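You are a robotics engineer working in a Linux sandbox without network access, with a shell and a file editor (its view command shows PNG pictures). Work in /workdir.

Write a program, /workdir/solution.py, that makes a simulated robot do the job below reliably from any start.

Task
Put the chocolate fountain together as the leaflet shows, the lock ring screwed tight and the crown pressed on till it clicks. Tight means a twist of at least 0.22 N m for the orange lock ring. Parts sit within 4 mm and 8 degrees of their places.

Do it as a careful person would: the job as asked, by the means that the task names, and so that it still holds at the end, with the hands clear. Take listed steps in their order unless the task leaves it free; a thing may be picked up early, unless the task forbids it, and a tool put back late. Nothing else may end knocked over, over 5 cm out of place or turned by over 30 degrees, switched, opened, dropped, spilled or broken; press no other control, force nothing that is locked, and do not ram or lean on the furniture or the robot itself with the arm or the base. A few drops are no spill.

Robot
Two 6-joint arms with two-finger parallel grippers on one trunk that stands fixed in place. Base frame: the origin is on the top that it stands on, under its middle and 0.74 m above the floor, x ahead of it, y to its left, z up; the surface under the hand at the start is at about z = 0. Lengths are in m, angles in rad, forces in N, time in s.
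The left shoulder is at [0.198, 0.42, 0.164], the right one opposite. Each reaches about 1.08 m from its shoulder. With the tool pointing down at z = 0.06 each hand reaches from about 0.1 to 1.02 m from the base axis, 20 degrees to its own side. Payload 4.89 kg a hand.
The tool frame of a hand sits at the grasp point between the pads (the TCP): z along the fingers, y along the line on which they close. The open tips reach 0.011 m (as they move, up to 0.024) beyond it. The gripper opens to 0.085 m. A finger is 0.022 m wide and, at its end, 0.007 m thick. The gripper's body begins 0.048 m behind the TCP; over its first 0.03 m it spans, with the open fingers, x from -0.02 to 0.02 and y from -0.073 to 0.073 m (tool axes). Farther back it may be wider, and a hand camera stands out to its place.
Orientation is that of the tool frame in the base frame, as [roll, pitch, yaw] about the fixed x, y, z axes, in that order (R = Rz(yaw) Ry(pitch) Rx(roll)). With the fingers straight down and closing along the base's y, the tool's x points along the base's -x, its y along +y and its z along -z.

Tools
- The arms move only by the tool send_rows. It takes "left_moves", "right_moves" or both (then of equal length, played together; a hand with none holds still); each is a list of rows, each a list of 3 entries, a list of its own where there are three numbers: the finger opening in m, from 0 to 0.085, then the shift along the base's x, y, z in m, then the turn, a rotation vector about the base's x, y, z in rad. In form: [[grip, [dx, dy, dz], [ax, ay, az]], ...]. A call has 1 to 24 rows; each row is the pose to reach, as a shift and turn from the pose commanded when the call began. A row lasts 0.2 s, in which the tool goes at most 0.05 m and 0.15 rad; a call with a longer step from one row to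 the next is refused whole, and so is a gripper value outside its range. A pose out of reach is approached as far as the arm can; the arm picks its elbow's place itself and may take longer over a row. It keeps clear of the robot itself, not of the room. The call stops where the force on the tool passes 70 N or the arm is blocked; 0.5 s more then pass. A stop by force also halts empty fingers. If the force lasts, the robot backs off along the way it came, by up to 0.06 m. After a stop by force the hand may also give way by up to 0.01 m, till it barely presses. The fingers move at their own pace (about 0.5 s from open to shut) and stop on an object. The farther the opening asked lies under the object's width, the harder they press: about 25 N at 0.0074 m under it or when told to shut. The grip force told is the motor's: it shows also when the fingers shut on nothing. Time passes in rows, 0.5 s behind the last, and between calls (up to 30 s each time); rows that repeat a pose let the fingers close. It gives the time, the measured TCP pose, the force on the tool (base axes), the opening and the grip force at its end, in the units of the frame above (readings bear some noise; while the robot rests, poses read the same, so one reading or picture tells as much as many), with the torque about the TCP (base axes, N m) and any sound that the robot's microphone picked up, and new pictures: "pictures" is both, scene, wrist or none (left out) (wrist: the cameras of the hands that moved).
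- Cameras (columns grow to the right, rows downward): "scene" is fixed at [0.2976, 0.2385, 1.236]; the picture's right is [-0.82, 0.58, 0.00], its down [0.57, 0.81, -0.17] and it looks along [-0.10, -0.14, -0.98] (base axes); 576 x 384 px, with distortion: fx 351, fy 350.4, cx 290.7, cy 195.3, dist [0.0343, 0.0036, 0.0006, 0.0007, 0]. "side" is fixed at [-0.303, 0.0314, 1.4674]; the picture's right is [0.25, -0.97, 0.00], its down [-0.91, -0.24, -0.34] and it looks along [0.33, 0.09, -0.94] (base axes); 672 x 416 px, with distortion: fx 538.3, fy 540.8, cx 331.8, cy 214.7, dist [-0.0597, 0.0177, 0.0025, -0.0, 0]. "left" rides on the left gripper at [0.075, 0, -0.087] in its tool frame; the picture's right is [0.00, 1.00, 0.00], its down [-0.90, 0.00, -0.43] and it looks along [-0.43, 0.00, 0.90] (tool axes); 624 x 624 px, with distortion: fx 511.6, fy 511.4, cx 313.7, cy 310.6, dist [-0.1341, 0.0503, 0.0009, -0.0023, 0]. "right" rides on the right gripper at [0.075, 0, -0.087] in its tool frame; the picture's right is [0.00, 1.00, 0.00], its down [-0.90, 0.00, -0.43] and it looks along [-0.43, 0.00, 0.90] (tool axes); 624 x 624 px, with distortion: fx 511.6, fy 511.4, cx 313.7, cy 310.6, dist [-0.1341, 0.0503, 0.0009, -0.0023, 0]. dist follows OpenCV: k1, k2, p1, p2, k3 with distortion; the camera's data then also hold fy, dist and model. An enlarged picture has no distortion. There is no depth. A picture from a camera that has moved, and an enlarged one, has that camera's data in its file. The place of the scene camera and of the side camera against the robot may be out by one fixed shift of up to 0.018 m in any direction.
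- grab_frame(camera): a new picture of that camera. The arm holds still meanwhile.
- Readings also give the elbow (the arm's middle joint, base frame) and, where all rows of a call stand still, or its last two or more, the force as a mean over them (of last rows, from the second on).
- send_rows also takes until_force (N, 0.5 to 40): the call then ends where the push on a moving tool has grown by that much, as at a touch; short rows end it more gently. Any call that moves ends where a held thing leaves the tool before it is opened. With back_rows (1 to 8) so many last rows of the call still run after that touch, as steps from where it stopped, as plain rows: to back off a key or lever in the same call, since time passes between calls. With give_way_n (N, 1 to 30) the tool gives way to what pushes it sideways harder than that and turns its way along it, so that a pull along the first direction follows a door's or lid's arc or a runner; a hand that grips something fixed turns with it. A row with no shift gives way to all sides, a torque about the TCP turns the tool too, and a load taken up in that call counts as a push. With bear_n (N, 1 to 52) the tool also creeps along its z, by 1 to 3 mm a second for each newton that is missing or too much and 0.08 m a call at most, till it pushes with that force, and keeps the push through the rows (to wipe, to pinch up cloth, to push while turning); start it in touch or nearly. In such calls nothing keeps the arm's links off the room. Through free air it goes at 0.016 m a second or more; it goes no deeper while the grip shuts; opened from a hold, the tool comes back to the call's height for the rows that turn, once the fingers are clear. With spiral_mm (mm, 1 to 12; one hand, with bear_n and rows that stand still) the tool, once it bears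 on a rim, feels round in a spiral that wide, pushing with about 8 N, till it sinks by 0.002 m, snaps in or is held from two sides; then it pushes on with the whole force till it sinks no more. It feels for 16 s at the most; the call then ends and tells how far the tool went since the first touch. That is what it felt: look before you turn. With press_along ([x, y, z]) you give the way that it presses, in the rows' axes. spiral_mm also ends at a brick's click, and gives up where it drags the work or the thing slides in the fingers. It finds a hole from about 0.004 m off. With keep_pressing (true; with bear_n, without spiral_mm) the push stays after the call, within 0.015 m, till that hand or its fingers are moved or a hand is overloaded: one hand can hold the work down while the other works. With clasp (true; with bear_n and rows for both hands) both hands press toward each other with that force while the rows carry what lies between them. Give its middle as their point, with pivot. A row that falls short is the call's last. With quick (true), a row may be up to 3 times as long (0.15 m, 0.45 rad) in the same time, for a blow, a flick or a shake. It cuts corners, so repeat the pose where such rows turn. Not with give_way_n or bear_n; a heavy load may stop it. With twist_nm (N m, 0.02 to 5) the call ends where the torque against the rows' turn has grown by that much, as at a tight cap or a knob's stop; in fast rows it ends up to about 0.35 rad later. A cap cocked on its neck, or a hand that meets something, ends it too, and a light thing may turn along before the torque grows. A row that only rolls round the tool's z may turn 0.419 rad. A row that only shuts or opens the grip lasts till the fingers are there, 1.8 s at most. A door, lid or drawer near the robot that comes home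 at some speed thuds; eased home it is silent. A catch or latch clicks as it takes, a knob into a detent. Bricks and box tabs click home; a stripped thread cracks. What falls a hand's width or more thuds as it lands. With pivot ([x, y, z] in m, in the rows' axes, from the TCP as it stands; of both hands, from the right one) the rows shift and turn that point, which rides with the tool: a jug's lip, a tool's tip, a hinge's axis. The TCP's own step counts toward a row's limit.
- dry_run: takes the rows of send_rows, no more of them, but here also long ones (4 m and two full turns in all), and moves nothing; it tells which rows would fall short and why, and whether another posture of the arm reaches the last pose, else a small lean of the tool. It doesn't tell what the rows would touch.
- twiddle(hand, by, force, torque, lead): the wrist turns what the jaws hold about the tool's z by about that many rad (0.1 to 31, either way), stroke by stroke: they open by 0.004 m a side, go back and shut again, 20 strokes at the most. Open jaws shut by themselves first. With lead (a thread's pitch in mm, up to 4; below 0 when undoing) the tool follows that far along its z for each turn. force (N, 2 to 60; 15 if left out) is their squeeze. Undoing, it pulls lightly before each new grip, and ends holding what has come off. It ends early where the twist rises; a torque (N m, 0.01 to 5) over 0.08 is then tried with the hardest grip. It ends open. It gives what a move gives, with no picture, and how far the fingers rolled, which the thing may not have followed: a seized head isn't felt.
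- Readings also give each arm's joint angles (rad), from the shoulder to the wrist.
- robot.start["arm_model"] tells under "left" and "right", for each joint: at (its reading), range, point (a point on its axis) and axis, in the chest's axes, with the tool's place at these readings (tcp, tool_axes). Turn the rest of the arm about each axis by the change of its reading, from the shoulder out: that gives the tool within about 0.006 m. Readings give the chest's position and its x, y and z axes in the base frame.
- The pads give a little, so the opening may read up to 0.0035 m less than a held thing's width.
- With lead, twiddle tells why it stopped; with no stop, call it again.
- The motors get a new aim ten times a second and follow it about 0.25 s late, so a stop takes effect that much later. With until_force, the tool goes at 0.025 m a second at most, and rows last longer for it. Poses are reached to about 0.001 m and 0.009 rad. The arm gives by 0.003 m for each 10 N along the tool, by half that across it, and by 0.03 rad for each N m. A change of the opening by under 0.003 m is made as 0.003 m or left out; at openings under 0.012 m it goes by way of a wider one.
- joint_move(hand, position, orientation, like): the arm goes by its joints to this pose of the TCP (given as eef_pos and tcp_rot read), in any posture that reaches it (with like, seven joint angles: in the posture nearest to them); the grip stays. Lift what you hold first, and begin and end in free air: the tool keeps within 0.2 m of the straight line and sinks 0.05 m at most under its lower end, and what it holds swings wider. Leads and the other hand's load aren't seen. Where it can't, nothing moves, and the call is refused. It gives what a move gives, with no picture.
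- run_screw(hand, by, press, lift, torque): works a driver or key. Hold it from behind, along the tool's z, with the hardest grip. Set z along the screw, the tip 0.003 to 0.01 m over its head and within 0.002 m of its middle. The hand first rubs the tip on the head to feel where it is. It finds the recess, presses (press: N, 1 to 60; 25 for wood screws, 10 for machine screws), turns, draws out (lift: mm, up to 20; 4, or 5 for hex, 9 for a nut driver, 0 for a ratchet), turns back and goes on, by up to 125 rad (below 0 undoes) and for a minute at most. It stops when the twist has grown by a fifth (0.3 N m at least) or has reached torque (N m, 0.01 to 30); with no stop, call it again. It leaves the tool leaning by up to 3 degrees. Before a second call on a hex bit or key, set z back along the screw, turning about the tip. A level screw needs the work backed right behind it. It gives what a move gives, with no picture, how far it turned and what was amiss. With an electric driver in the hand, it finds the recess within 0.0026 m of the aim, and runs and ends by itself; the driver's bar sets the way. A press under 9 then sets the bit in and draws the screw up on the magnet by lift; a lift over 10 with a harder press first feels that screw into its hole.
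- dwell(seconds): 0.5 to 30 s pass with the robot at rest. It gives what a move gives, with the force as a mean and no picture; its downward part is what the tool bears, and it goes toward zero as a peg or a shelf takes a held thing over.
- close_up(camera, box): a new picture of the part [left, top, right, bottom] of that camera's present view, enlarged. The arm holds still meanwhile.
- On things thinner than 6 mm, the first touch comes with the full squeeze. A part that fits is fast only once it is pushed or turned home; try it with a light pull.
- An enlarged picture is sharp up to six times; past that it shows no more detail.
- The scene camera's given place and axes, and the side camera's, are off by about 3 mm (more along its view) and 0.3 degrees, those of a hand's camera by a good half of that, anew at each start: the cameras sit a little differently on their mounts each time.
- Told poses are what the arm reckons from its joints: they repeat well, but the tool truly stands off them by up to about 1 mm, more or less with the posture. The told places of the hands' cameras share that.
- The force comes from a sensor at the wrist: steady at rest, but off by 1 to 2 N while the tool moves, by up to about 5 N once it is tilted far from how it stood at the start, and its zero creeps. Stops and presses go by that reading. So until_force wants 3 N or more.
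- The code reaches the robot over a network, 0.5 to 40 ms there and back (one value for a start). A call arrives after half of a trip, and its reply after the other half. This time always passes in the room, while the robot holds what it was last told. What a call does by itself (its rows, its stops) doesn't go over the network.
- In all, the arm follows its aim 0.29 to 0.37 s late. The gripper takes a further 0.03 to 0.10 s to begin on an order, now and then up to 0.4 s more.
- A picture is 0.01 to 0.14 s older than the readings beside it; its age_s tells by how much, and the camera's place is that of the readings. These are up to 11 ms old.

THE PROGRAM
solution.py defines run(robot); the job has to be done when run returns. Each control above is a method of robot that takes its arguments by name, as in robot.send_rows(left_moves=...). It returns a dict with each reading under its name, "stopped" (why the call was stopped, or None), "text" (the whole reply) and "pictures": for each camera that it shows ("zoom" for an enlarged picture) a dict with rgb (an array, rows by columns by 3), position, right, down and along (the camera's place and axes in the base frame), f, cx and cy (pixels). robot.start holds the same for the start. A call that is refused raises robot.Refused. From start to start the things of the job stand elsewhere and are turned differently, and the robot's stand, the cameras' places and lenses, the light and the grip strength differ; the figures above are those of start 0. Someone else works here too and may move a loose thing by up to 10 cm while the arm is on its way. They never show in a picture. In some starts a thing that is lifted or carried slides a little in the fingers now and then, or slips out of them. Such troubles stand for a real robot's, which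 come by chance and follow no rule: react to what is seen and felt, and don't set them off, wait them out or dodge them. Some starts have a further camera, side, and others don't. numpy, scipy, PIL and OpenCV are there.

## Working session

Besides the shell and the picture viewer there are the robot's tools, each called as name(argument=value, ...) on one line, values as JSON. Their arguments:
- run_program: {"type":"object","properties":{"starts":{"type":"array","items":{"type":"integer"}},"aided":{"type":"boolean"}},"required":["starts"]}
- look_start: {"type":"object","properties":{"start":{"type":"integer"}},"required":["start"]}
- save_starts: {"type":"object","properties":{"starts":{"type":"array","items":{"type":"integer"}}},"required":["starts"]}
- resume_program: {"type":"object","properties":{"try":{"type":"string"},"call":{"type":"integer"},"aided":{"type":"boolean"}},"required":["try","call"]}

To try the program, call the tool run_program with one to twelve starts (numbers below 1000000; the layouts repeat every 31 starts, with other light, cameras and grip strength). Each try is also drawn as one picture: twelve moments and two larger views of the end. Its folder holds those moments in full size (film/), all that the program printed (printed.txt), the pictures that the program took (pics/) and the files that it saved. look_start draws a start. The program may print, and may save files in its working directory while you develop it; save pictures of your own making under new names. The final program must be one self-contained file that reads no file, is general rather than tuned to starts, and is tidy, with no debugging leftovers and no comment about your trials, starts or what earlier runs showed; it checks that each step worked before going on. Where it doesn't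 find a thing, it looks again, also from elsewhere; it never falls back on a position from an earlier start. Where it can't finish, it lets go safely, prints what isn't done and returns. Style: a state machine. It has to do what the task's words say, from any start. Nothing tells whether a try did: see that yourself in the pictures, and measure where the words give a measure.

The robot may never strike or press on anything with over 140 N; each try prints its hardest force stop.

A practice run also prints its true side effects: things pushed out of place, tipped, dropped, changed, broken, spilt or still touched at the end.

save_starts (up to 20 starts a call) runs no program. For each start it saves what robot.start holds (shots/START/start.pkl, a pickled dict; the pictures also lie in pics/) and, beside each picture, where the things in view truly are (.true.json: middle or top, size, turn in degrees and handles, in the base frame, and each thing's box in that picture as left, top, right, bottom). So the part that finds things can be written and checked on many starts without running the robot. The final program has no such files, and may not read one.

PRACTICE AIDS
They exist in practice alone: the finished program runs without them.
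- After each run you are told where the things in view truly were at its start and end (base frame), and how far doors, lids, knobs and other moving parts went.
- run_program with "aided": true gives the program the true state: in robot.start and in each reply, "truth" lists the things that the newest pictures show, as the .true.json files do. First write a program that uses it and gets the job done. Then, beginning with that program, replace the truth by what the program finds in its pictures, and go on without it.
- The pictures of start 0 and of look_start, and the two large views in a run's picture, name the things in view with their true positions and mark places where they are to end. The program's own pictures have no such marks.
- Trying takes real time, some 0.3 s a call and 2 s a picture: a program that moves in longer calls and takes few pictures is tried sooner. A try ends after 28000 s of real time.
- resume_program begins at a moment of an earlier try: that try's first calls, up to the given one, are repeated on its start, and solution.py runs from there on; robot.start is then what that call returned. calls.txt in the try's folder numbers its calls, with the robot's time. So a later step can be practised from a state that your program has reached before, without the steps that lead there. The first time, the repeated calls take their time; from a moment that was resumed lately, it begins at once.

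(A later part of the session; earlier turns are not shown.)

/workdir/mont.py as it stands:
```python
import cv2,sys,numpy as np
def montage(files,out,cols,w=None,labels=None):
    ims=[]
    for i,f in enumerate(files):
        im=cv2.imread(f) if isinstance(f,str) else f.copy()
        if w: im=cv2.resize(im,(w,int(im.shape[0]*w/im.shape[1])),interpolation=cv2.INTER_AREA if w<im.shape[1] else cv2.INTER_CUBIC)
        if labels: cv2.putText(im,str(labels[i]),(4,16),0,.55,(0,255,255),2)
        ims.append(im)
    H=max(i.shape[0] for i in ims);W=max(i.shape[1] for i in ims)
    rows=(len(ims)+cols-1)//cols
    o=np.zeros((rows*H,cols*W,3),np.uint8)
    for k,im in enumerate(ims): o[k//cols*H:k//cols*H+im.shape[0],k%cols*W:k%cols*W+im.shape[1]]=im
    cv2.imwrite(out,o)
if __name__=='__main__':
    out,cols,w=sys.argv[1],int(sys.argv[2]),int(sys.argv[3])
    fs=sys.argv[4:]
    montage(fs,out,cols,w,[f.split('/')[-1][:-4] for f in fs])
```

run_program(starts=[24811,24812,24814,24815,24816,24817,24818,24819,24820,24821,24822,24829])

```text
start 24811: the program ran to its end; ended at 579 s after 212 calls; force stops 0; side effects: none; picture: runs/071_start24811/film.png
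truly, at the start (base frame, m): fountain base middle [0.351, -0.013, 0.046], turned -87.0 degrees; fountain basin middle [0.341, 0.212, 0.016], turned -107.0 degrees; white auger middle [0.375, -0.249, 0.082], turned -102.0 degrees; fountain column middle [0.502, -0.241, 0.071], turned -59.0 degrees; large tier middle [0.162, -0.179, 0.018], turned -111.0 degrees; medium tier middle [0.433, -0.414, 0.017], turned -145.0 degrees; small tier middle [0.236, -0.352, 0.015], turned -89.0 degrees; orange lock ring middle [0.006, 0.283, 0.007], turned 79.0 degrees; purple crown middle [0.121, 0.159, 0.012], turned 27.0 degrees; leaflet middle [0.614, 0.095, 0.133], turned -98.0 degrees; milk pan middle [0.63, -0.56, 0.049], turned -90.0 degrees; drying block middle [0.383, -0.214, 0.015], turned -102.0 degrees
truly, at the end (base frame, m): fountain base middle [0.35, -0.012, 0.046], turned -91.0 degrees; fountain basin middle [0.35, -0.012, 0.071], turned -126.0 degrees; white auger middle [0.349, -0.012, 0.134], turned -72.0 degrees; fountain column middle [0.349, -0.012, 0.143], turned -31.0 degrees; large tier middle [0.349, -0.012, 0.121], turned -112.0 degrees; medium tier middle [0.349, -0.012, 0.155], turned -85.0 degrees; small tier middle [0.349, -0.012, 0.184], turned -39.0 degrees; orange lock ring middle [0.35, -0.012, 0.084], turned 99.0 degrees; purple crown middle [0.349, -0.012, 0.216], turned 27.0 degrees; milk pan middle [0.63, -0.56, 0.049], turned -90.0 degrees
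basin: the right arm was stopped: stopped in row 5 (right hand): the held thing left the tool; the commanded pose is now the measured one
basin: fitted, -0.2 mm from its seat, leaning by 0.1 degrees
lock ring: screwed tight with 0.38 N m, -0.3 mm from its seat, leaning by 0.4 degrees
auger: fitted, -1.3 mm from its seat, leaning by 0.3 degrees
column: fitted, +0.0 mm from its seat, leaning by 0.0 degrees
large tier: fitted, +0.5 mm from its seat, leaning by 0.4 degrees
medium tier: fitted, +0.2 mm from its seat, leaning by 0.5 degrees
small tier: fitted, +0.3 mm from its seat, leaning by 0.5 degrees
crown: clicked home, +0.3 mm from its seat, leaning by 0.2 degrees
The fountain is put together.

start 24812: the program ran to its end; ended at 555 s after 207 calls; force stops 0; side effects: none; picture: runs/071_start24812/film.png
truly, at the start (base frame, m): fountain base middle [0.301, 0.043, 0.046], turned 102.0 degrees; fountain basin middle [0.413, 0.374, 0.016], turned -11.0 degrees; white auger middle [0.526, -0.105, 0.082], turned -67.0 degrees; fountain column middle [0.42, 0.209, 0.071], turned -150.0 degrees; large tier middle [0.312, -0.179, 0.018], turned -81.0 degrees; medium tier middle [0.514, -0.303, 0.017], turned -132.0 degrees; small tier middle [0.265, -0.327, 0.015], turned -122.0 degrees; orange lock ring middle [0.202, 0.504, 0.007], turned 111.0 degrees; purple crown middle [0.23, 0.327, 0.012], turned -168.0 degrees; leaflet middle [0.681, 0.095, 0.133], turned -91.0 degrees; milk pan middle [0.68, -0.51, 0.049], turned -90.0 degrees; drying block middle [0.512, -0.072, 0.015], turned -67.0 degrees
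truly, at the end (base frame, m): fountain base middle [0.301, 0.044, 0.046], turned 102.0 degrees; fountain basin middle [0.3, 0.044, 0.071], turned -72.0 degrees; white auger middle [0.3, 0.044, 0.134], turned -66.0 degrees; fountain column middle [0.301, 0.044, 0.143], turned -179.0 degrees; large tier middle [0.301, 0.045, 0.121], turned -66.0 degrees; medium tier middle [0.301, 0.045, 0.154], turned -117.0 degrees; small tier middle [0.301, 0.045, 0.184], turned -67.0 degrees; orange lock ring middle [0.301, 0.044, 0.084], turned 14.0 degrees; purple crown middle [0.301, 0.044, 0.216], turned 138.0 degrees
basin: fitted, -0.1 mm from its seat, leaning by 0.2 degrees
lock ring: screwed tight with 0.36 N m, -0.4 mm from its seat, leaning by 0.7 degrees
auger: fitted, +0.2 mm from its seat, leaning by 5.3 degrees
column: fitted, +0.0 mm from its seat, leaning by 0.1 degrees
large tier: fitted, +0.5 mm from its seat, leaning by 0.3 degrees
medium tier: fitted, +0.7 mm from its seat, leaning by 0.3 degrees
small tier: fitted, +0.7 mm from its seat, leaning by 0.1 degrees
crown: clicked home, +0.2 mm from its seat, leaning by 0.2 degrees
The fountain is put together.

start 24814: the program ran to its end; ended at 552 s after 199 calls; force stops 0; side effects: none; picture: runs/071_start24814/film.png
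truly, at the start (base frame, m): fountain base middle [0.435, 0.201, 0.046], turned -170.0 degrees; fountain basin middle [0.197, 0.206, 0.016], turned -81.0 degrees; white auger middle [0.456, -0.132, 0.082], turned -109.0 degrees; fountain column middle [0.178, 0.065, 0.071], turned 103.0 degrees; large tier middle [0.295, -0.021, 0.018], turned -90.0 degrees; medium tier middle [0.403, -0.27, 0.017], turned -17.0 degrees; small tier middle [0.158, -0.21, 0.015], turned 12.0 degrees; orange lock ring middle [0.317, 0.432, 0.007], turned 21.0 degrees; purple crown middle [0.442, 0.398, 0.012], turned 39.0 degrees; leaflet middle [0.679, 0.03, 0.133], turned -96.0 degrees; drying block middle [0.468, -0.098, 0.015], turned -109.0 degrees; milk pan middle [0.68, -0.41, 0.049], turned -90.0 degrees
truly, at the end (base frame, m): fountain base middle [0.434, 0.201, 0.046], turned -170.0 degrees; fountain basin middle [0.434, 0.202, 0.071], turned -66.0 degrees; white auger middle [0.434, 0.201, 0.134], turned -80.0 degrees; fountain column middle [0.434, 0.201, 0.143], turned 151.0 degrees; large tier middle [0.434, 0.201, 0.121], turned -60.0 degrees; medium tier middle [0.434, 0.201, 0.155], turned 27.0 degrees; small tier middle [0.434, 0.201, 0.184], turned 26.0 degrees; orange lock ring middle [0.434, 0.201, 0.084], turned -31.0 degrees; purple crown middle [0.434, 0.201, 0.216], turned 9.0 degrees
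basin: fitted, +0.2 mm from its seat, leaning by 0.1 degrees
lock ring: screwed tight with 0.39 N m, -0.2 mm from its seat, leaning by 0.8 degrees
auger: fitted, +0.6 mm from its seat, leaning by 6.7 degrees
column: fitted, +0.6 mm from its seat, leaning by 0.3 degrees
large tier: fitted, +0.6 mm from its seat, leaning by 0.4 degrees
medium tier: fitted, +0.8 mm from its seat, leaning by 0.2 degrees
small tier: fitted, +0.6 mm from its seat, leaning by 0.7 degrees
crown: clicked home, +0.2 mm from its seat, leaning by 0.5 degrees
The fountain is put together.

start 24815: the program ran to its end; ended at 527 s after 193 calls; force stops 0; side effects: none; picture: runs/071_start24815/film.png
truly, at the start (base frame, m): fountain base middle [0.258, 0.04, 0.046], turned 124.0 degrees; fountain basin middle [0.423, 0.388, 0.016], turned -176.0 degrees; white auger middle [0.5, -0.186, 0.082], turned -90.0 degrees; fountain column middle [0.405, -0.023, 0.071], turned 75.0 degrees; large tier middle [0.327, -0.185, 0.018], turned -95.0 degrees; medium tier middle [0.339, -0.382, 0.017], turned 161.0 degrees; small tier middle [0.113, -0.173, 0.015], turned -52.0 degrees; orange lock ring middle [0.414, 0.104, 0.007], turned 0.0 degrees; purple crown middle [0.408, 0.199, 0.012], turned -143.0 degrees; milk pan middle [0.68, -0.51, 0.049], turned -90.0 degrees; leaflet middle [0.691, -0.064, 0.133], turned -84.0 degrees; drying block middle [0.5, -0.15, 0.015], turned -90.0 degrees
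truly, at the end (base frame, m): fountain base middle [0.257, 0.041, 0.046], turned 124.0 degrees; fountain basin middle [0.257, 0.041, 0.071], turned 124.0 degrees; white auger middle [0.257, 0.041, 0.134], turned -90.0 degrees; fountain column middle [0.257, 0.041, 0.143], turned 75.0 degrees; large tier middle [0.257, 0.041, 0.121], turned -111.0 degrees; medium tier middle [0.257, 0.041, 0.154], turned -127.0 degrees; small tier middle [0.257, 0.041, 0.184], turned -53.0 degrees; orange lock ring middle [0.257, 0.041, 0.084], turned -19.0 degrees; purple crown middle [0.257, 0.041, 0.216], turned -143.0 degrees
basin: fitted, -0.1 mm from its seat, leaning by 0.0 degrees
lock ring: screwed tight with 0.36 N m, -0.3 mm from its seat, leaning by 0.7 degrees
auger: fitted, +0.7 mm from its seat, leaning by 5.1 degrees
column: fitted, -0.3 mm from its seat, leaning by 0.1 degrees
large tier: fitted, +0.3 mm from its seat, leaning by 1.0 degrees
medium tier: fitted, -0.1 mm from its seat, leaning by 0.4 degrees
small tier: fitted, +0.8 mm from its seat, leaning by 0.4 degrees
crown: clicked home, +0.5 mm from its seat, leaning by 0.4 degrees
The fountain is put together.

start 24816: the program ran to its end; ended at 597 s after 214 calls; force stops 0; side effects: none; picture: runs/071_start24816/film.png
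truly, at the start (base frame, m): fountain base middle [0.438, 0.066, 0.046], turned 142.0 degrees; fountain basin middle [0.162, 0.116, 0.016], turned 101.0 degrees; white auger middle [0.458, -0.203, 0.082], turned -99.0 degrees; fountain column middle [0.234, -0.091, 0.071], turned -170.0 degrees; large tier middle [0.196, -0.255, 0.018], turned -99.0 degrees; medium tier middle [0.229, -0.501, 0.017], turned -79.0 degrees; small tier middle [0.599, -0.359, 0.015], turned 9.0 degrees; orange lock ring middle [0.291, 0.273, 0.007], turned -46.0 degrees; purple crown middle [0.389, 0.256, 0.012], turned -173.0 degrees; leaflet middle [0.691, -0.047, 0.133], turned -97.0 degrees; drying block middle [0.464, -0.168, 0.015], turned -99.0 degrees; milk pan middle [0.68, -0.61, 0.049], turned -90.0 degrees
truly, at the end (base frame, m): fountain base middle [0.437, 0.066, 0.046], turned 142.0 degrees; fountain basin middle [0.438, 0.067, 0.071], turned 121.0 degrees; white auger middle [0.437, 0.067, 0.134], turned -75.0 degrees; fountain column middle [0.438, 0.067, 0.143], turned -140.0 degrees; large tier middle [0.438, 0.067, 0.121], turned -129.0 degrees; medium tier middle [0.438, 0.067, 0.155], turned 26.0 degrees; small tier middle [0.438, 0.067, 0.184], turned 51.0 degrees; orange lock ring middle [0.437, 0.066, 0.084], turned -68.0 degrees; purple crown middle [0.438, 0.067, 0.216], turned -177.0 degrees
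basin: the left arm was stopped: stopped in row 6 (left hand): the held thing left the tool; the commanded pose is now the measured one
basin: fitted, +0.5 mm from its seat, leaning by 0.2 degrees
lock ring: screwed tight with 0.37 N m, -0.2 mm from its seat, leaning by 0.8 degrees
auger: fitted, -1.8 mm from its seat, leaning by 6.4 degrees
column: fitted, +0.7 mm from its seat, leaning by 0.3 degrees
large tier: fitted, +0.3 mm from its seat, leaning by 0.4 degrees
medium tier: fitted, +0.2 mm from its seat, leaning by 0.5 degrees
small tier: fitted, +0.1 mm from its seat, leaning by 0.8 degrees
crown: clicked home, +0.1 mm from its seat, leaning by 0.3 degrees
The fountain is put together.

start 24817: the program ran to its end; ended at 602 s after 218 calls; force stops 0; side effects: none; picture: runs/071_start24817/film.png
truly, at the start (base frame, m): fountain base middle [0.378, 0.142, 0.046], turned 104.0 degrees; fountain basin middle [0.294, 0.385, 0.016], turned -13.0 degrees; white auger middle [0.442, -0.09, 0.082], turned -80.0 degrees; fountain column middle [0.514, -0.251, 0.071], turned -89.0 degrees; large tier middle [0.301, -0.072, 0.018], turned -89.0 degrees; medium tier middle [0.385, -0.278, 0.017], turned 6.0 degrees; small tier middle [0.164, -0.127, 0.015], turned -9.0 degrees; orange lock ring middle [0.129, 0.564, 0.007], turned 40.0 degrees; purple crown middle [0.357, 0.548, 0.012], turned 144.0 degrees; leaflet middle [0.66, 0.183, 0.133], turned -75.0 degrees; drying block middle [0.436, -0.055, 0.015], turned -80.0 degrees; milk pan middle [0.68, -0.41, 0.049], turned -90.0 degrees
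truly, at the end (base frame, m): fountain base middle [0.378, 0.143, 0.046], turned 104.0 degrees; fountain basin middle [0.378, 0.143, 0.071], turned -58.0 degrees; white auger middle [0.378, 0.143, 0.134], turned -64.0 degrees; fountain column middle [0.377, 0.143, 0.143], turned -59.0 degrees; large tier middle [0.377, 0.143, 0.121], turned -60.0 degrees; medium tier middle [0.377, 0.143, 0.154], turned 34.0 degrees; small tier middle [0.377, 0.143, 0.184], turned -7.0 degrees; orange lock ring middle [0.378, 0.143, 0.084], turned -87.0 degrees; purple crown middle [0.377, 0.143, 0.216], turned 70.0 degrees
basin: fitted, +1.0 mm from its seat, leaning by 0.0 degrees
lock ring: screwed tight with 0.37 N m, -0.3 mm from its seat, leaning by 0.7 degrees
auger: fitted, +1.3 mm from its seat, leaning by 0.6 degrees
column: fitted, -0.1 mm from its seat, leaning by 0.2 degrees
large tier: fitted, +0.7 mm from its seat, leaning by 1.3 degrees
medium tier: fitted, +1.3 mm from its seat, leaning by 0.7 degrees
small tier: the right arm was stopped: stopped in row 5 (right hand): the held thing left the tool; the commanded pose is now the measured one
small tier: fitted, +0.6 mm from its seat, leaning by 0.3 degrees
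crown: clicked home, +0.7 mm from its seat, leaning by 0.4 degrees
The fountain is put together.

start 24818: the program ran to its end; ended at 684 s after 248 calls; force stops 0; side effects: none; picture: runs/071_start24818/film.png
truly, at the start (base frame, m): fountain base middle [0.332, 0.053, 0.046], turned -79.0 degrees; fountain basin middle [0.478, 0.297, 0.016], turned 135.0 degrees; white auger middle [0.483, -0.272, 0.082], turned -79.0 degrees; fountain column middle [0.543, -0.385, 0.019], turned -153.0 degrees; large tier middle [0.327, -0.142, 0.018], turned -101.0 degrees; medium tier middle [0.503, -0.473, 0.017], turned 123.0 degrees; small tier middle [0.118, -0.236, 0.015], turned 81.0 degrees; orange lock ring middle [0.155, 0.089, 0.007], turned 62.0 degrees; purple crown middle [0.148, 0.263, 0.012], turned 150.0 degrees; milk pan middle [0.68, -0.61, 0.049], turned -90.0 degrees; drying block middle [0.476, -0.236, 0.015], turned -79.0 degrees; leaflet middle [0.671, -0.137, 0.133], turned -85.0 degrees
truly, at the end (base frame, m): fountain base middle [0.332, 0.054, 0.046], turned -86.0 degrees; fountain basin middle [0.332, 0.054, 0.071], turned 99.0 degrees; white auger middle [0.332, 0.054, 0.134], turned -33.0 degrees; fountain column middle [0.332, 0.055, 0.143], turned -164.0 degrees; large tier middle [0.332, 0.055, 0.121], turned -86.0 degrees; medium tier middle [0.332, 0.054, 0.154], turned -162.0 degrees; small tier middle [0.332, 0.054, 0.184], turned 80.0 degrees; orange lock ring middle [0.332, 0.054, 0.084], turned 62.0 degrees; purple crown middle [0.332, 0.055, 0.216], turned 135.0 degrees
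basin: fitted, +0.4 mm from its seat, leaning by 0.1 degrees
lock ring: screwed tight with 0.38 N m, +0.1 mm from its seat, leaning by 0.7 degrees
auger: fitted, +0.2 mm from its seat, leaning by 0.3 degrees
column: fitted, -0.2 mm from its seat, leaning by 0.2 degrees
large tier: it is not where it was
large tier: fitted, +0.8 mm from its seat, leaning by 0.8 degrees
medium tier: fitted, -0.1 mm from its seat, leaning by 0.6 degrees
small tier: fitted, +0.5 mm from its seat, leaning by 0.8 degrees
crown: it stuck 8 mm above its seat
crown: clicked home, +0.4 mm from its seat, leaning by 0.2 degrees
The fountain is put together.

start 24819: the program ran to its end; ended at 547 s after 199 calls; force stops 0; side effects: none; picture: runs/071_start24819/film.png
truly, at the start (base frame, m): fountain base middle [0.448, 0.026, 0.046], turned 176.0 degrees; fountain basin middle [0.389, 0.244, 0.016], turned 127.0 degrees; white auger middle [0.405, -0.193, 0.082], turned -98.0 degrees; fountain column middle [0.162, 0.035, 0.071], turned 167.0 degrees; large tier middle [0.258, -0.129, 0.018], turned 88.0 degrees; medium tier middle [0.404, -0.356, 0.017], turned 19.0 degrees; small tier middle [0.117, -0.259, 0.015], turned 159.0 degrees; orange lock ring middle [0.24, 0.045, 0.007], turned -57.0 degrees; purple crown middle [0.145, 0.294, 0.012], turned -87.0 degrees; leaflet middle [0.67, -0.069, 0.133], turned -89.0 degrees; milk pan middle [0.68, -0.51, 0.049], turned -90.0 degrees; drying block middle [0.41, -0.158, 0.015], turned -98.0 degrees
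truly, at the end (base frame, m): fountain base middle [0.447, 0.026, 0.046], turned 176.0 degrees; fountain basin middle [0.447, 0.026, 0.071], turned 112.0 degrees; white auger middle [0.447, 0.026, 0.134], turned -90.0 degrees; fountain column middle [0.447, 0.025, 0.143], turned 138.0 degrees; large tier middle [0.447, 0.026, 0.121], turned 87.0 degrees; medium tier middle [0.447, 0.026, 0.154], turned 64.0 degrees; small tier middle [0.447, 0.026, 0.184], turned 161.0 degrees; orange lock ring middle [0.447, 0.026, 0.084], turned -79.0 degrees; purple crown middle [0.447, 0.025, 0.216], turned -88.0 degrees
basin: fitted, +0.5 mm from its seat, leaning by 0.2 degrees
lock ring: screwed tight with 0.41 N m, -0.8 mm from its seat, leaning by 0.7 degrees
auger: fitted, +1.2 mm from its seat, leaning by 4.9 degrees
column: fitted, -0.2 mm from its seat, leaning by 0.0 degrees
large tier: fitted, +0.7 mm from its seat, leaning by 0.3 degrees
medium tier: fitted, +0.4 mm from its seat, leaning by 0.5 degrees
small tier: fitted, +1.0 mm from its seat, leaning by 0.4 degrees
crown: clicked home, +0.3 mm from its seat, leaning by 0.3 degrees
The fountain is put together.

start 24820: the program ran to its end; ended at 616 s after 228 calls; force stops 0; side effects: none; picture: runs/071_start24820/film.png
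truly, at the start (base frame, m): fountain base middle [0.297, 0.054, 0.046], turned -37.0 degrees; fountain basin middle [0.276, 0.299, 0.016], turned 164.0 degrees; white auger middle [0.491, -0.076, 0.082], turned -85.0 degrees; fountain column middle [0.427, -0.19, 0.071], turned -57.0 degrees; large tier middle [0.276, -0.148, 0.018], turned -77.0 degrees; medium tier middle [0.399, -0.348, 0.017], turned 10.0 degrees; small tier middle [0.197, -0.291, 0.015], turned -85.0 degrees; orange lock ring middle [0.382, 0.502, 0.007], turned -43.0 degrees; purple crown middle [0.519, 0.205, 0.012], turned -148.0 degrees; milk pan middle [0.68, -0.51, 0.049], turned -90.0 degrees; leaflet middle [0.671, -0.078, 0.133], turned -96.0 degrees; drying block middle [0.487, -0.04, 0.015], turned -85.0 degrees
truly, at the end (base frame, m): fountain base middle [0.297, 0.054, 0.046], turned -37.0 degrees; fountain basin middle [0.298, 0.054, 0.071], turned 118.0 degrees; white auger middle [0.297, 0.054, 0.134], turned -84.0 degrees; fountain column middle [0.297, 0.054, 0.143], turned -41.0 degrees; large tier middle [0.297, 0.054, 0.121], turned -62.0 degrees; medium tier middle [0.297, 0.054, 0.154], turned 22.0 degrees; small tier middle [0.297, 0.054, 0.184], turned -40.0 degrees; orange lock ring middle [0.297, 0.054, 0.084], turned -125.0 degrees; purple crown middle [0.297, 0.054, 0.216], turned -179.0 degrees
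basin: fitted, +0.2 mm from its seat, leaning by 0.2 degrees
lock ring: screwed tight with 0.36 N m, -0.1 mm from its seat, leaning by 0.3 degrees
auger: fitted, +0.2 mm from its seat, leaning by 0.2 degrees
column: fitted, +0.3 mm from its seat, leaning by 0.1 degrees
large tier: fitted, +0.4 mm from its seat, leaning by 0.7 degrees
medium tier: it is not where it was
medium tier: fitted, +0.9 mm from its seat, leaning by 0.1 degrees
small tier: fitted, +0.1 mm from its seat, leaning by 0.6 degrees
crown: clicked home, +0.8 mm from its seat, leaning by 0.4 degrees
The fountain is put together.

start 24821: the program ran to its end; ended at 608 s after 224 calls; force stops 0; side effects: none; picture: runs/071_start24821/film.png
truly, at the start (base frame, m): fountain base middle [0.452, 0.116, 0.046], turned -98.0 degrees; fountain basin middle [0.23, 0.246, 0.016], turned 117.0 degrees; white auger middle [0.458, -0.139, 0.082], turned -101.0 degrees; fountain column middle [0.471, -0.072, 0.077], turned -101.0 degrees; large tier middle [0.265, 0.009, 0.018], turned -88.0 degrees; medium tier middle [0.366, -0.3, 0.017], turned -48.0 degrees; small tier middle [0.215, -0.22, 0.015], turned 85.0 degrees; orange lock ring middle [0.369, 0.482, 0.007], turned -155.0 degrees; purple crown middle [0.498, 0.261, 0.012], turned -22.0 degrees; milk pan middle [0.68, -0.41, 0.049], turned -90.0 degrees; leaflet middle [0.709, 0.127, 0.133], turned -92.0 degrees; drying block middle [0.465, -0.104, 0.015], turned -101.0 degrees
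truly, at the end (base frame, m): fountain base middle [0.451, 0.117, 0.046], turned -98.0 degrees; fountain basin middle [0.451, 0.116, 0.071], turned 84.0 degrees; white auger middle [0.451, 0.117, 0.134], turned -67.0 degrees; fountain column middle [0.451, 0.116, 0.143], turned -86.0 degrees; large tier middle [0.451, 0.116, 0.121], turned -58.0 degrees; medium tier middle [0.451, 0.116, 0.154], turned -18.0 degrees; small tier middle [0.451, 0.117, 0.184], turned 100.0 degrees; orange lock ring middle [0.451, 0.117, 0.084], turned 139.0 degrees; purple crown middle [0.451, 0.116, 0.216], turned -32.0 degrees
basin: it is not where it was
basin: fitted, +0.6 mm from its seat, leaning by 0.1 degrees
lock ring: screwed tight with 0.44 N m, +0.3 mm from its seat, leaning by 0.5 degrees
auger: fitted, -0.1 mm from its seat, leaning by 0.3 degrees
column: fitted, +0.2 mm from its seat, leaning by 0.1 degrees
large tier: fitted, +0.6 mm from its seat, leaning by 0.9 degrees
medium tier: fitted, +0.5 mm from its seat, leaning by 0.5 degrees
small tier: fitted, +0.5 mm from its seat, leaning by 0.3 degrees
crown: clicked home, +0.5 mm from its seat, leaning by 0.2 degrees
The fountain is put together.

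start 24822: the program ran to its end; ended at 538 s after 197 calls; force stops 0; side effects: none; picture: runs/071_start24822/film.png
truly, at the start (base frame, m): fountain base middle [0.281, 0.1, 0.046], turned -102.0 degrees; fountain basin middle [0.365, 0.293, 0.016], turned 3.0 degrees; white auger middle [0.439, -0.085, 0.082], turned -97.0 degrees; fountain column middle [0.434, 0.166, 0.071], turned -85.0 degrees; large tier middle [0.202, -0.1, 0.018], turned -99.0 degrees; medium tier middle [0.436, -0.243, 0.017], turned 148.0 degrees; small tier middle [0.22, -0.253, 0.015], turned 135.0 degrees; orange lock ring middle [0.441, 0.477, 0.007], turned 29.0 degrees; purple crown middle [0.14, 0.208, 0.012], turned -77.0 degrees; leaflet middle [0.673, 0.243, 0.133], turned -79.0 degrees; milk pan middle [0.68, -0.41, 0.049], turned -90.0 degrees; drying block middle [0.444, -0.049, 0.015], turned -97.0 degrees
truly, at the end (base frame, m): fountain base middle [0.28, 0.1, 0.046], turned -105.0 degrees; fountain basin middle [0.28, 0.1, 0.071], turned 0.0 degrees; white auger middle [0.281, 0.1, 0.134], turned -69.0 degrees; fountain column middle [0.28, 0.1, 0.143], turned -70.0 degrees; large tier middle [0.28, 0.1, 0.121], turned -100.0 degrees; medium tier middle [0.281, 0.1, 0.154], turned -167.0 degrees; small tier middle [0.28, 0.101, 0.184], turned 179.0 degrees; orange lock ring middle [0.28, 0.1, 0.084], turned -41.0 degrees; purple crown middle [0.28, 0.1, 0.216], turned -76.0 degrees
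basin: fitted, -0.3 mm from its seat, leaning by 0.2 degrees
lock ring: screwed tight with 0.37 N m, +0.0 mm from its seat, leaning by 0.6 degrees
auger: fitted, -1.4 mm from its seat, leaning by 6.6 degrees
column: fitted, -0.2 mm from its seat, leaning by 0.3 degrees
large tier: fitted, +0.6 mm from its seat, leaning by 0.5 degrees
medium tier: fitted, +0.3 mm from its seat, leaning by 0.5 degrees
small tier: fitted, +0.2 mm from its seat, leaning by 0.3 degrees
crown: clicked home, +0.2 mm from its seat, leaning by 0.2 degrees
The fountain is put together.

start 24829: the program ran to its end; ended at 752 s after 259 calls; force stops 0; side effects: none; picture: runs/071_start24829/film.png
truly, at the start (base frame, m): fountain base middle [0.074, 0.172, 0.046], turned 99.0 degrees; fountain basin middle [0.33, 0.457, 0.016], turned 70.0 degrees; white auger middle [0.41, -0.114, 0.082], turned -76.0 degrees; fountain column middle [0.344, 0.062, 0.071], turned 128.0 degrees; large tier middle [0.176, -0.054, 0.018], turned 50.0 degrees; medium tier middle [0.362, -0.259, 0.017], turned 176.0 degrees; small tier middle [0.185, -0.296, 0.015], turned -132.0 degrees; orange lock ring middle [0.149, 0.511, 0.007], turned -171.0 degrees; purple crown middle [0.453, 0.25, 0.012], turned 168.0 degrees; milk pan middle [0.63, -0.41, 0.049], turned -90.0 degrees; leaflet middle [0.647, 0.204, 0.133], turned -94.0 degrees; drying block middle [0.401, -0.079, 0.015], turned -76.0 degrees
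truly, at the end (base frame, m): fountain base middle [0.074, 0.172, 0.046], turned 99.0 degrees; fountain basin middle [0.074, 0.173, 0.071], turned -19.0 degrees; white auger middle [0.074, 0.172, 0.134], turned 0.0 degrees; fountain column middle [0.074, 0.173, 0.143], turned 97.0 degrees; large tier middle [0.074, 0.173, 0.121], turned 50.0 degrees; medium tier middle [0.073, 0.173, 0.155], turned -50.0 degrees; small tier middle [0.074, 0.173, 0.184], turned 94.0 degrees; orange lock ring middle [0.074, 0.172, 0.084], turned 98.0 degrees; purple crown middle [0.074, 0.173, 0.216], turned -178.0 degrees; milk pan middle [0.63, -0.41, 0.049], turned -90.0 degrees
basin: fitted, +0.1 mm from its seat, leaning by 0.1 degrees
lock ring: the right arm finds no way
lock ring: screwed tight with 0.36 N m, +0.3 mm from its seat, leaning by 0.2 degrees
auger: it does not sit in its place
auger: it has moved
auger: it is not where it was
auger: fitted, -0.2 mm from its seat, leaning by 2.2 degrees
column: fitted, -0.2 mm from its seat, leaning by 0.1 degrees
large tier: fitted, -0.1 mm from its seat, leaning by 0.5 degrees
medium tier: it is not where it was
medium tier: fitted, +0.9 mm from its seat, leaning by 0.6 degrees
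small tier: fitted, +0.9 mm from its seat, leaning by 0.7 degrees
crown: clicked home, -0.0 mm from its seat, leaning by 0.2 degrees
The fountain is put together.
```

```bash
cd /workdir; P=runs/071_start24829/pics; ls $P | grep png | tr '\n' ' '
```

```text
000_left.png 000_right.png 000_scene.png 000_side.png 005_right.png 009_left.png 012_right.png 016_left.png 019_left.png 021_left.png 024_left.png 028_left.png 031_left.png 034_left.png 037_left.png 040_left.png 043_left.png 051_left.png 061_left.png 065_left.png 071_left.png 079_left.png 084_right.png 087_right.png 089_right.png 093_right.png 100_right.png 103_right.png 109_right.png 117_right.png 122_left.png 138_left.png 142_right.png 145_right.png 150_right.png 158_right.png 160_right.png 163_right.png 169_left.png 173_left.png 176_left.png 182_left.png 184_left.png 187_left.png 192_left.png 203_left.png 206_left.png 209_left.png 214_left.png 223_left.png 225_left.png 227_left.png 230_left.png 235_left.png 238_right.png 241_right.png 247_right.png 254_right.png 256_right.png 259_right.png 266_right.png 274_right.png 278_right.png 281_right.png 286_right.png 294_right.png 297_right.png 
```

View /workdir/runs/071_start24829/film.png

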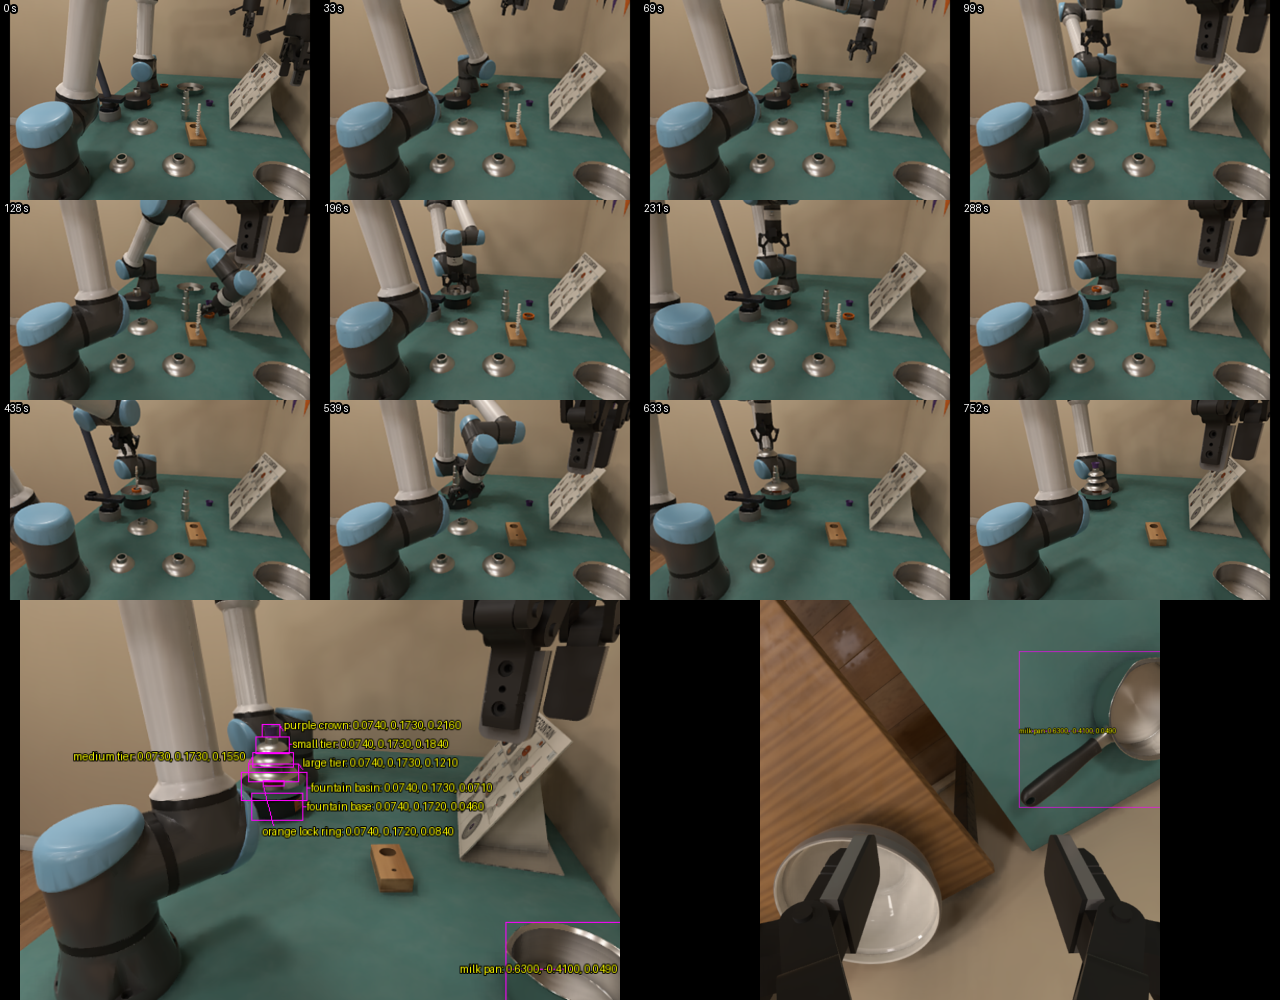

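```bash
cd /workdir && P=runs/071_start24829/pics; python mont.py m.png 4 330 $P/150_right.png $P/158_right.png $P/160_right.png $P/163_right.png $P/169_left.png $P/173_left.png $P/176_left.png $P/182_left.png
```

```text
(no output)
```

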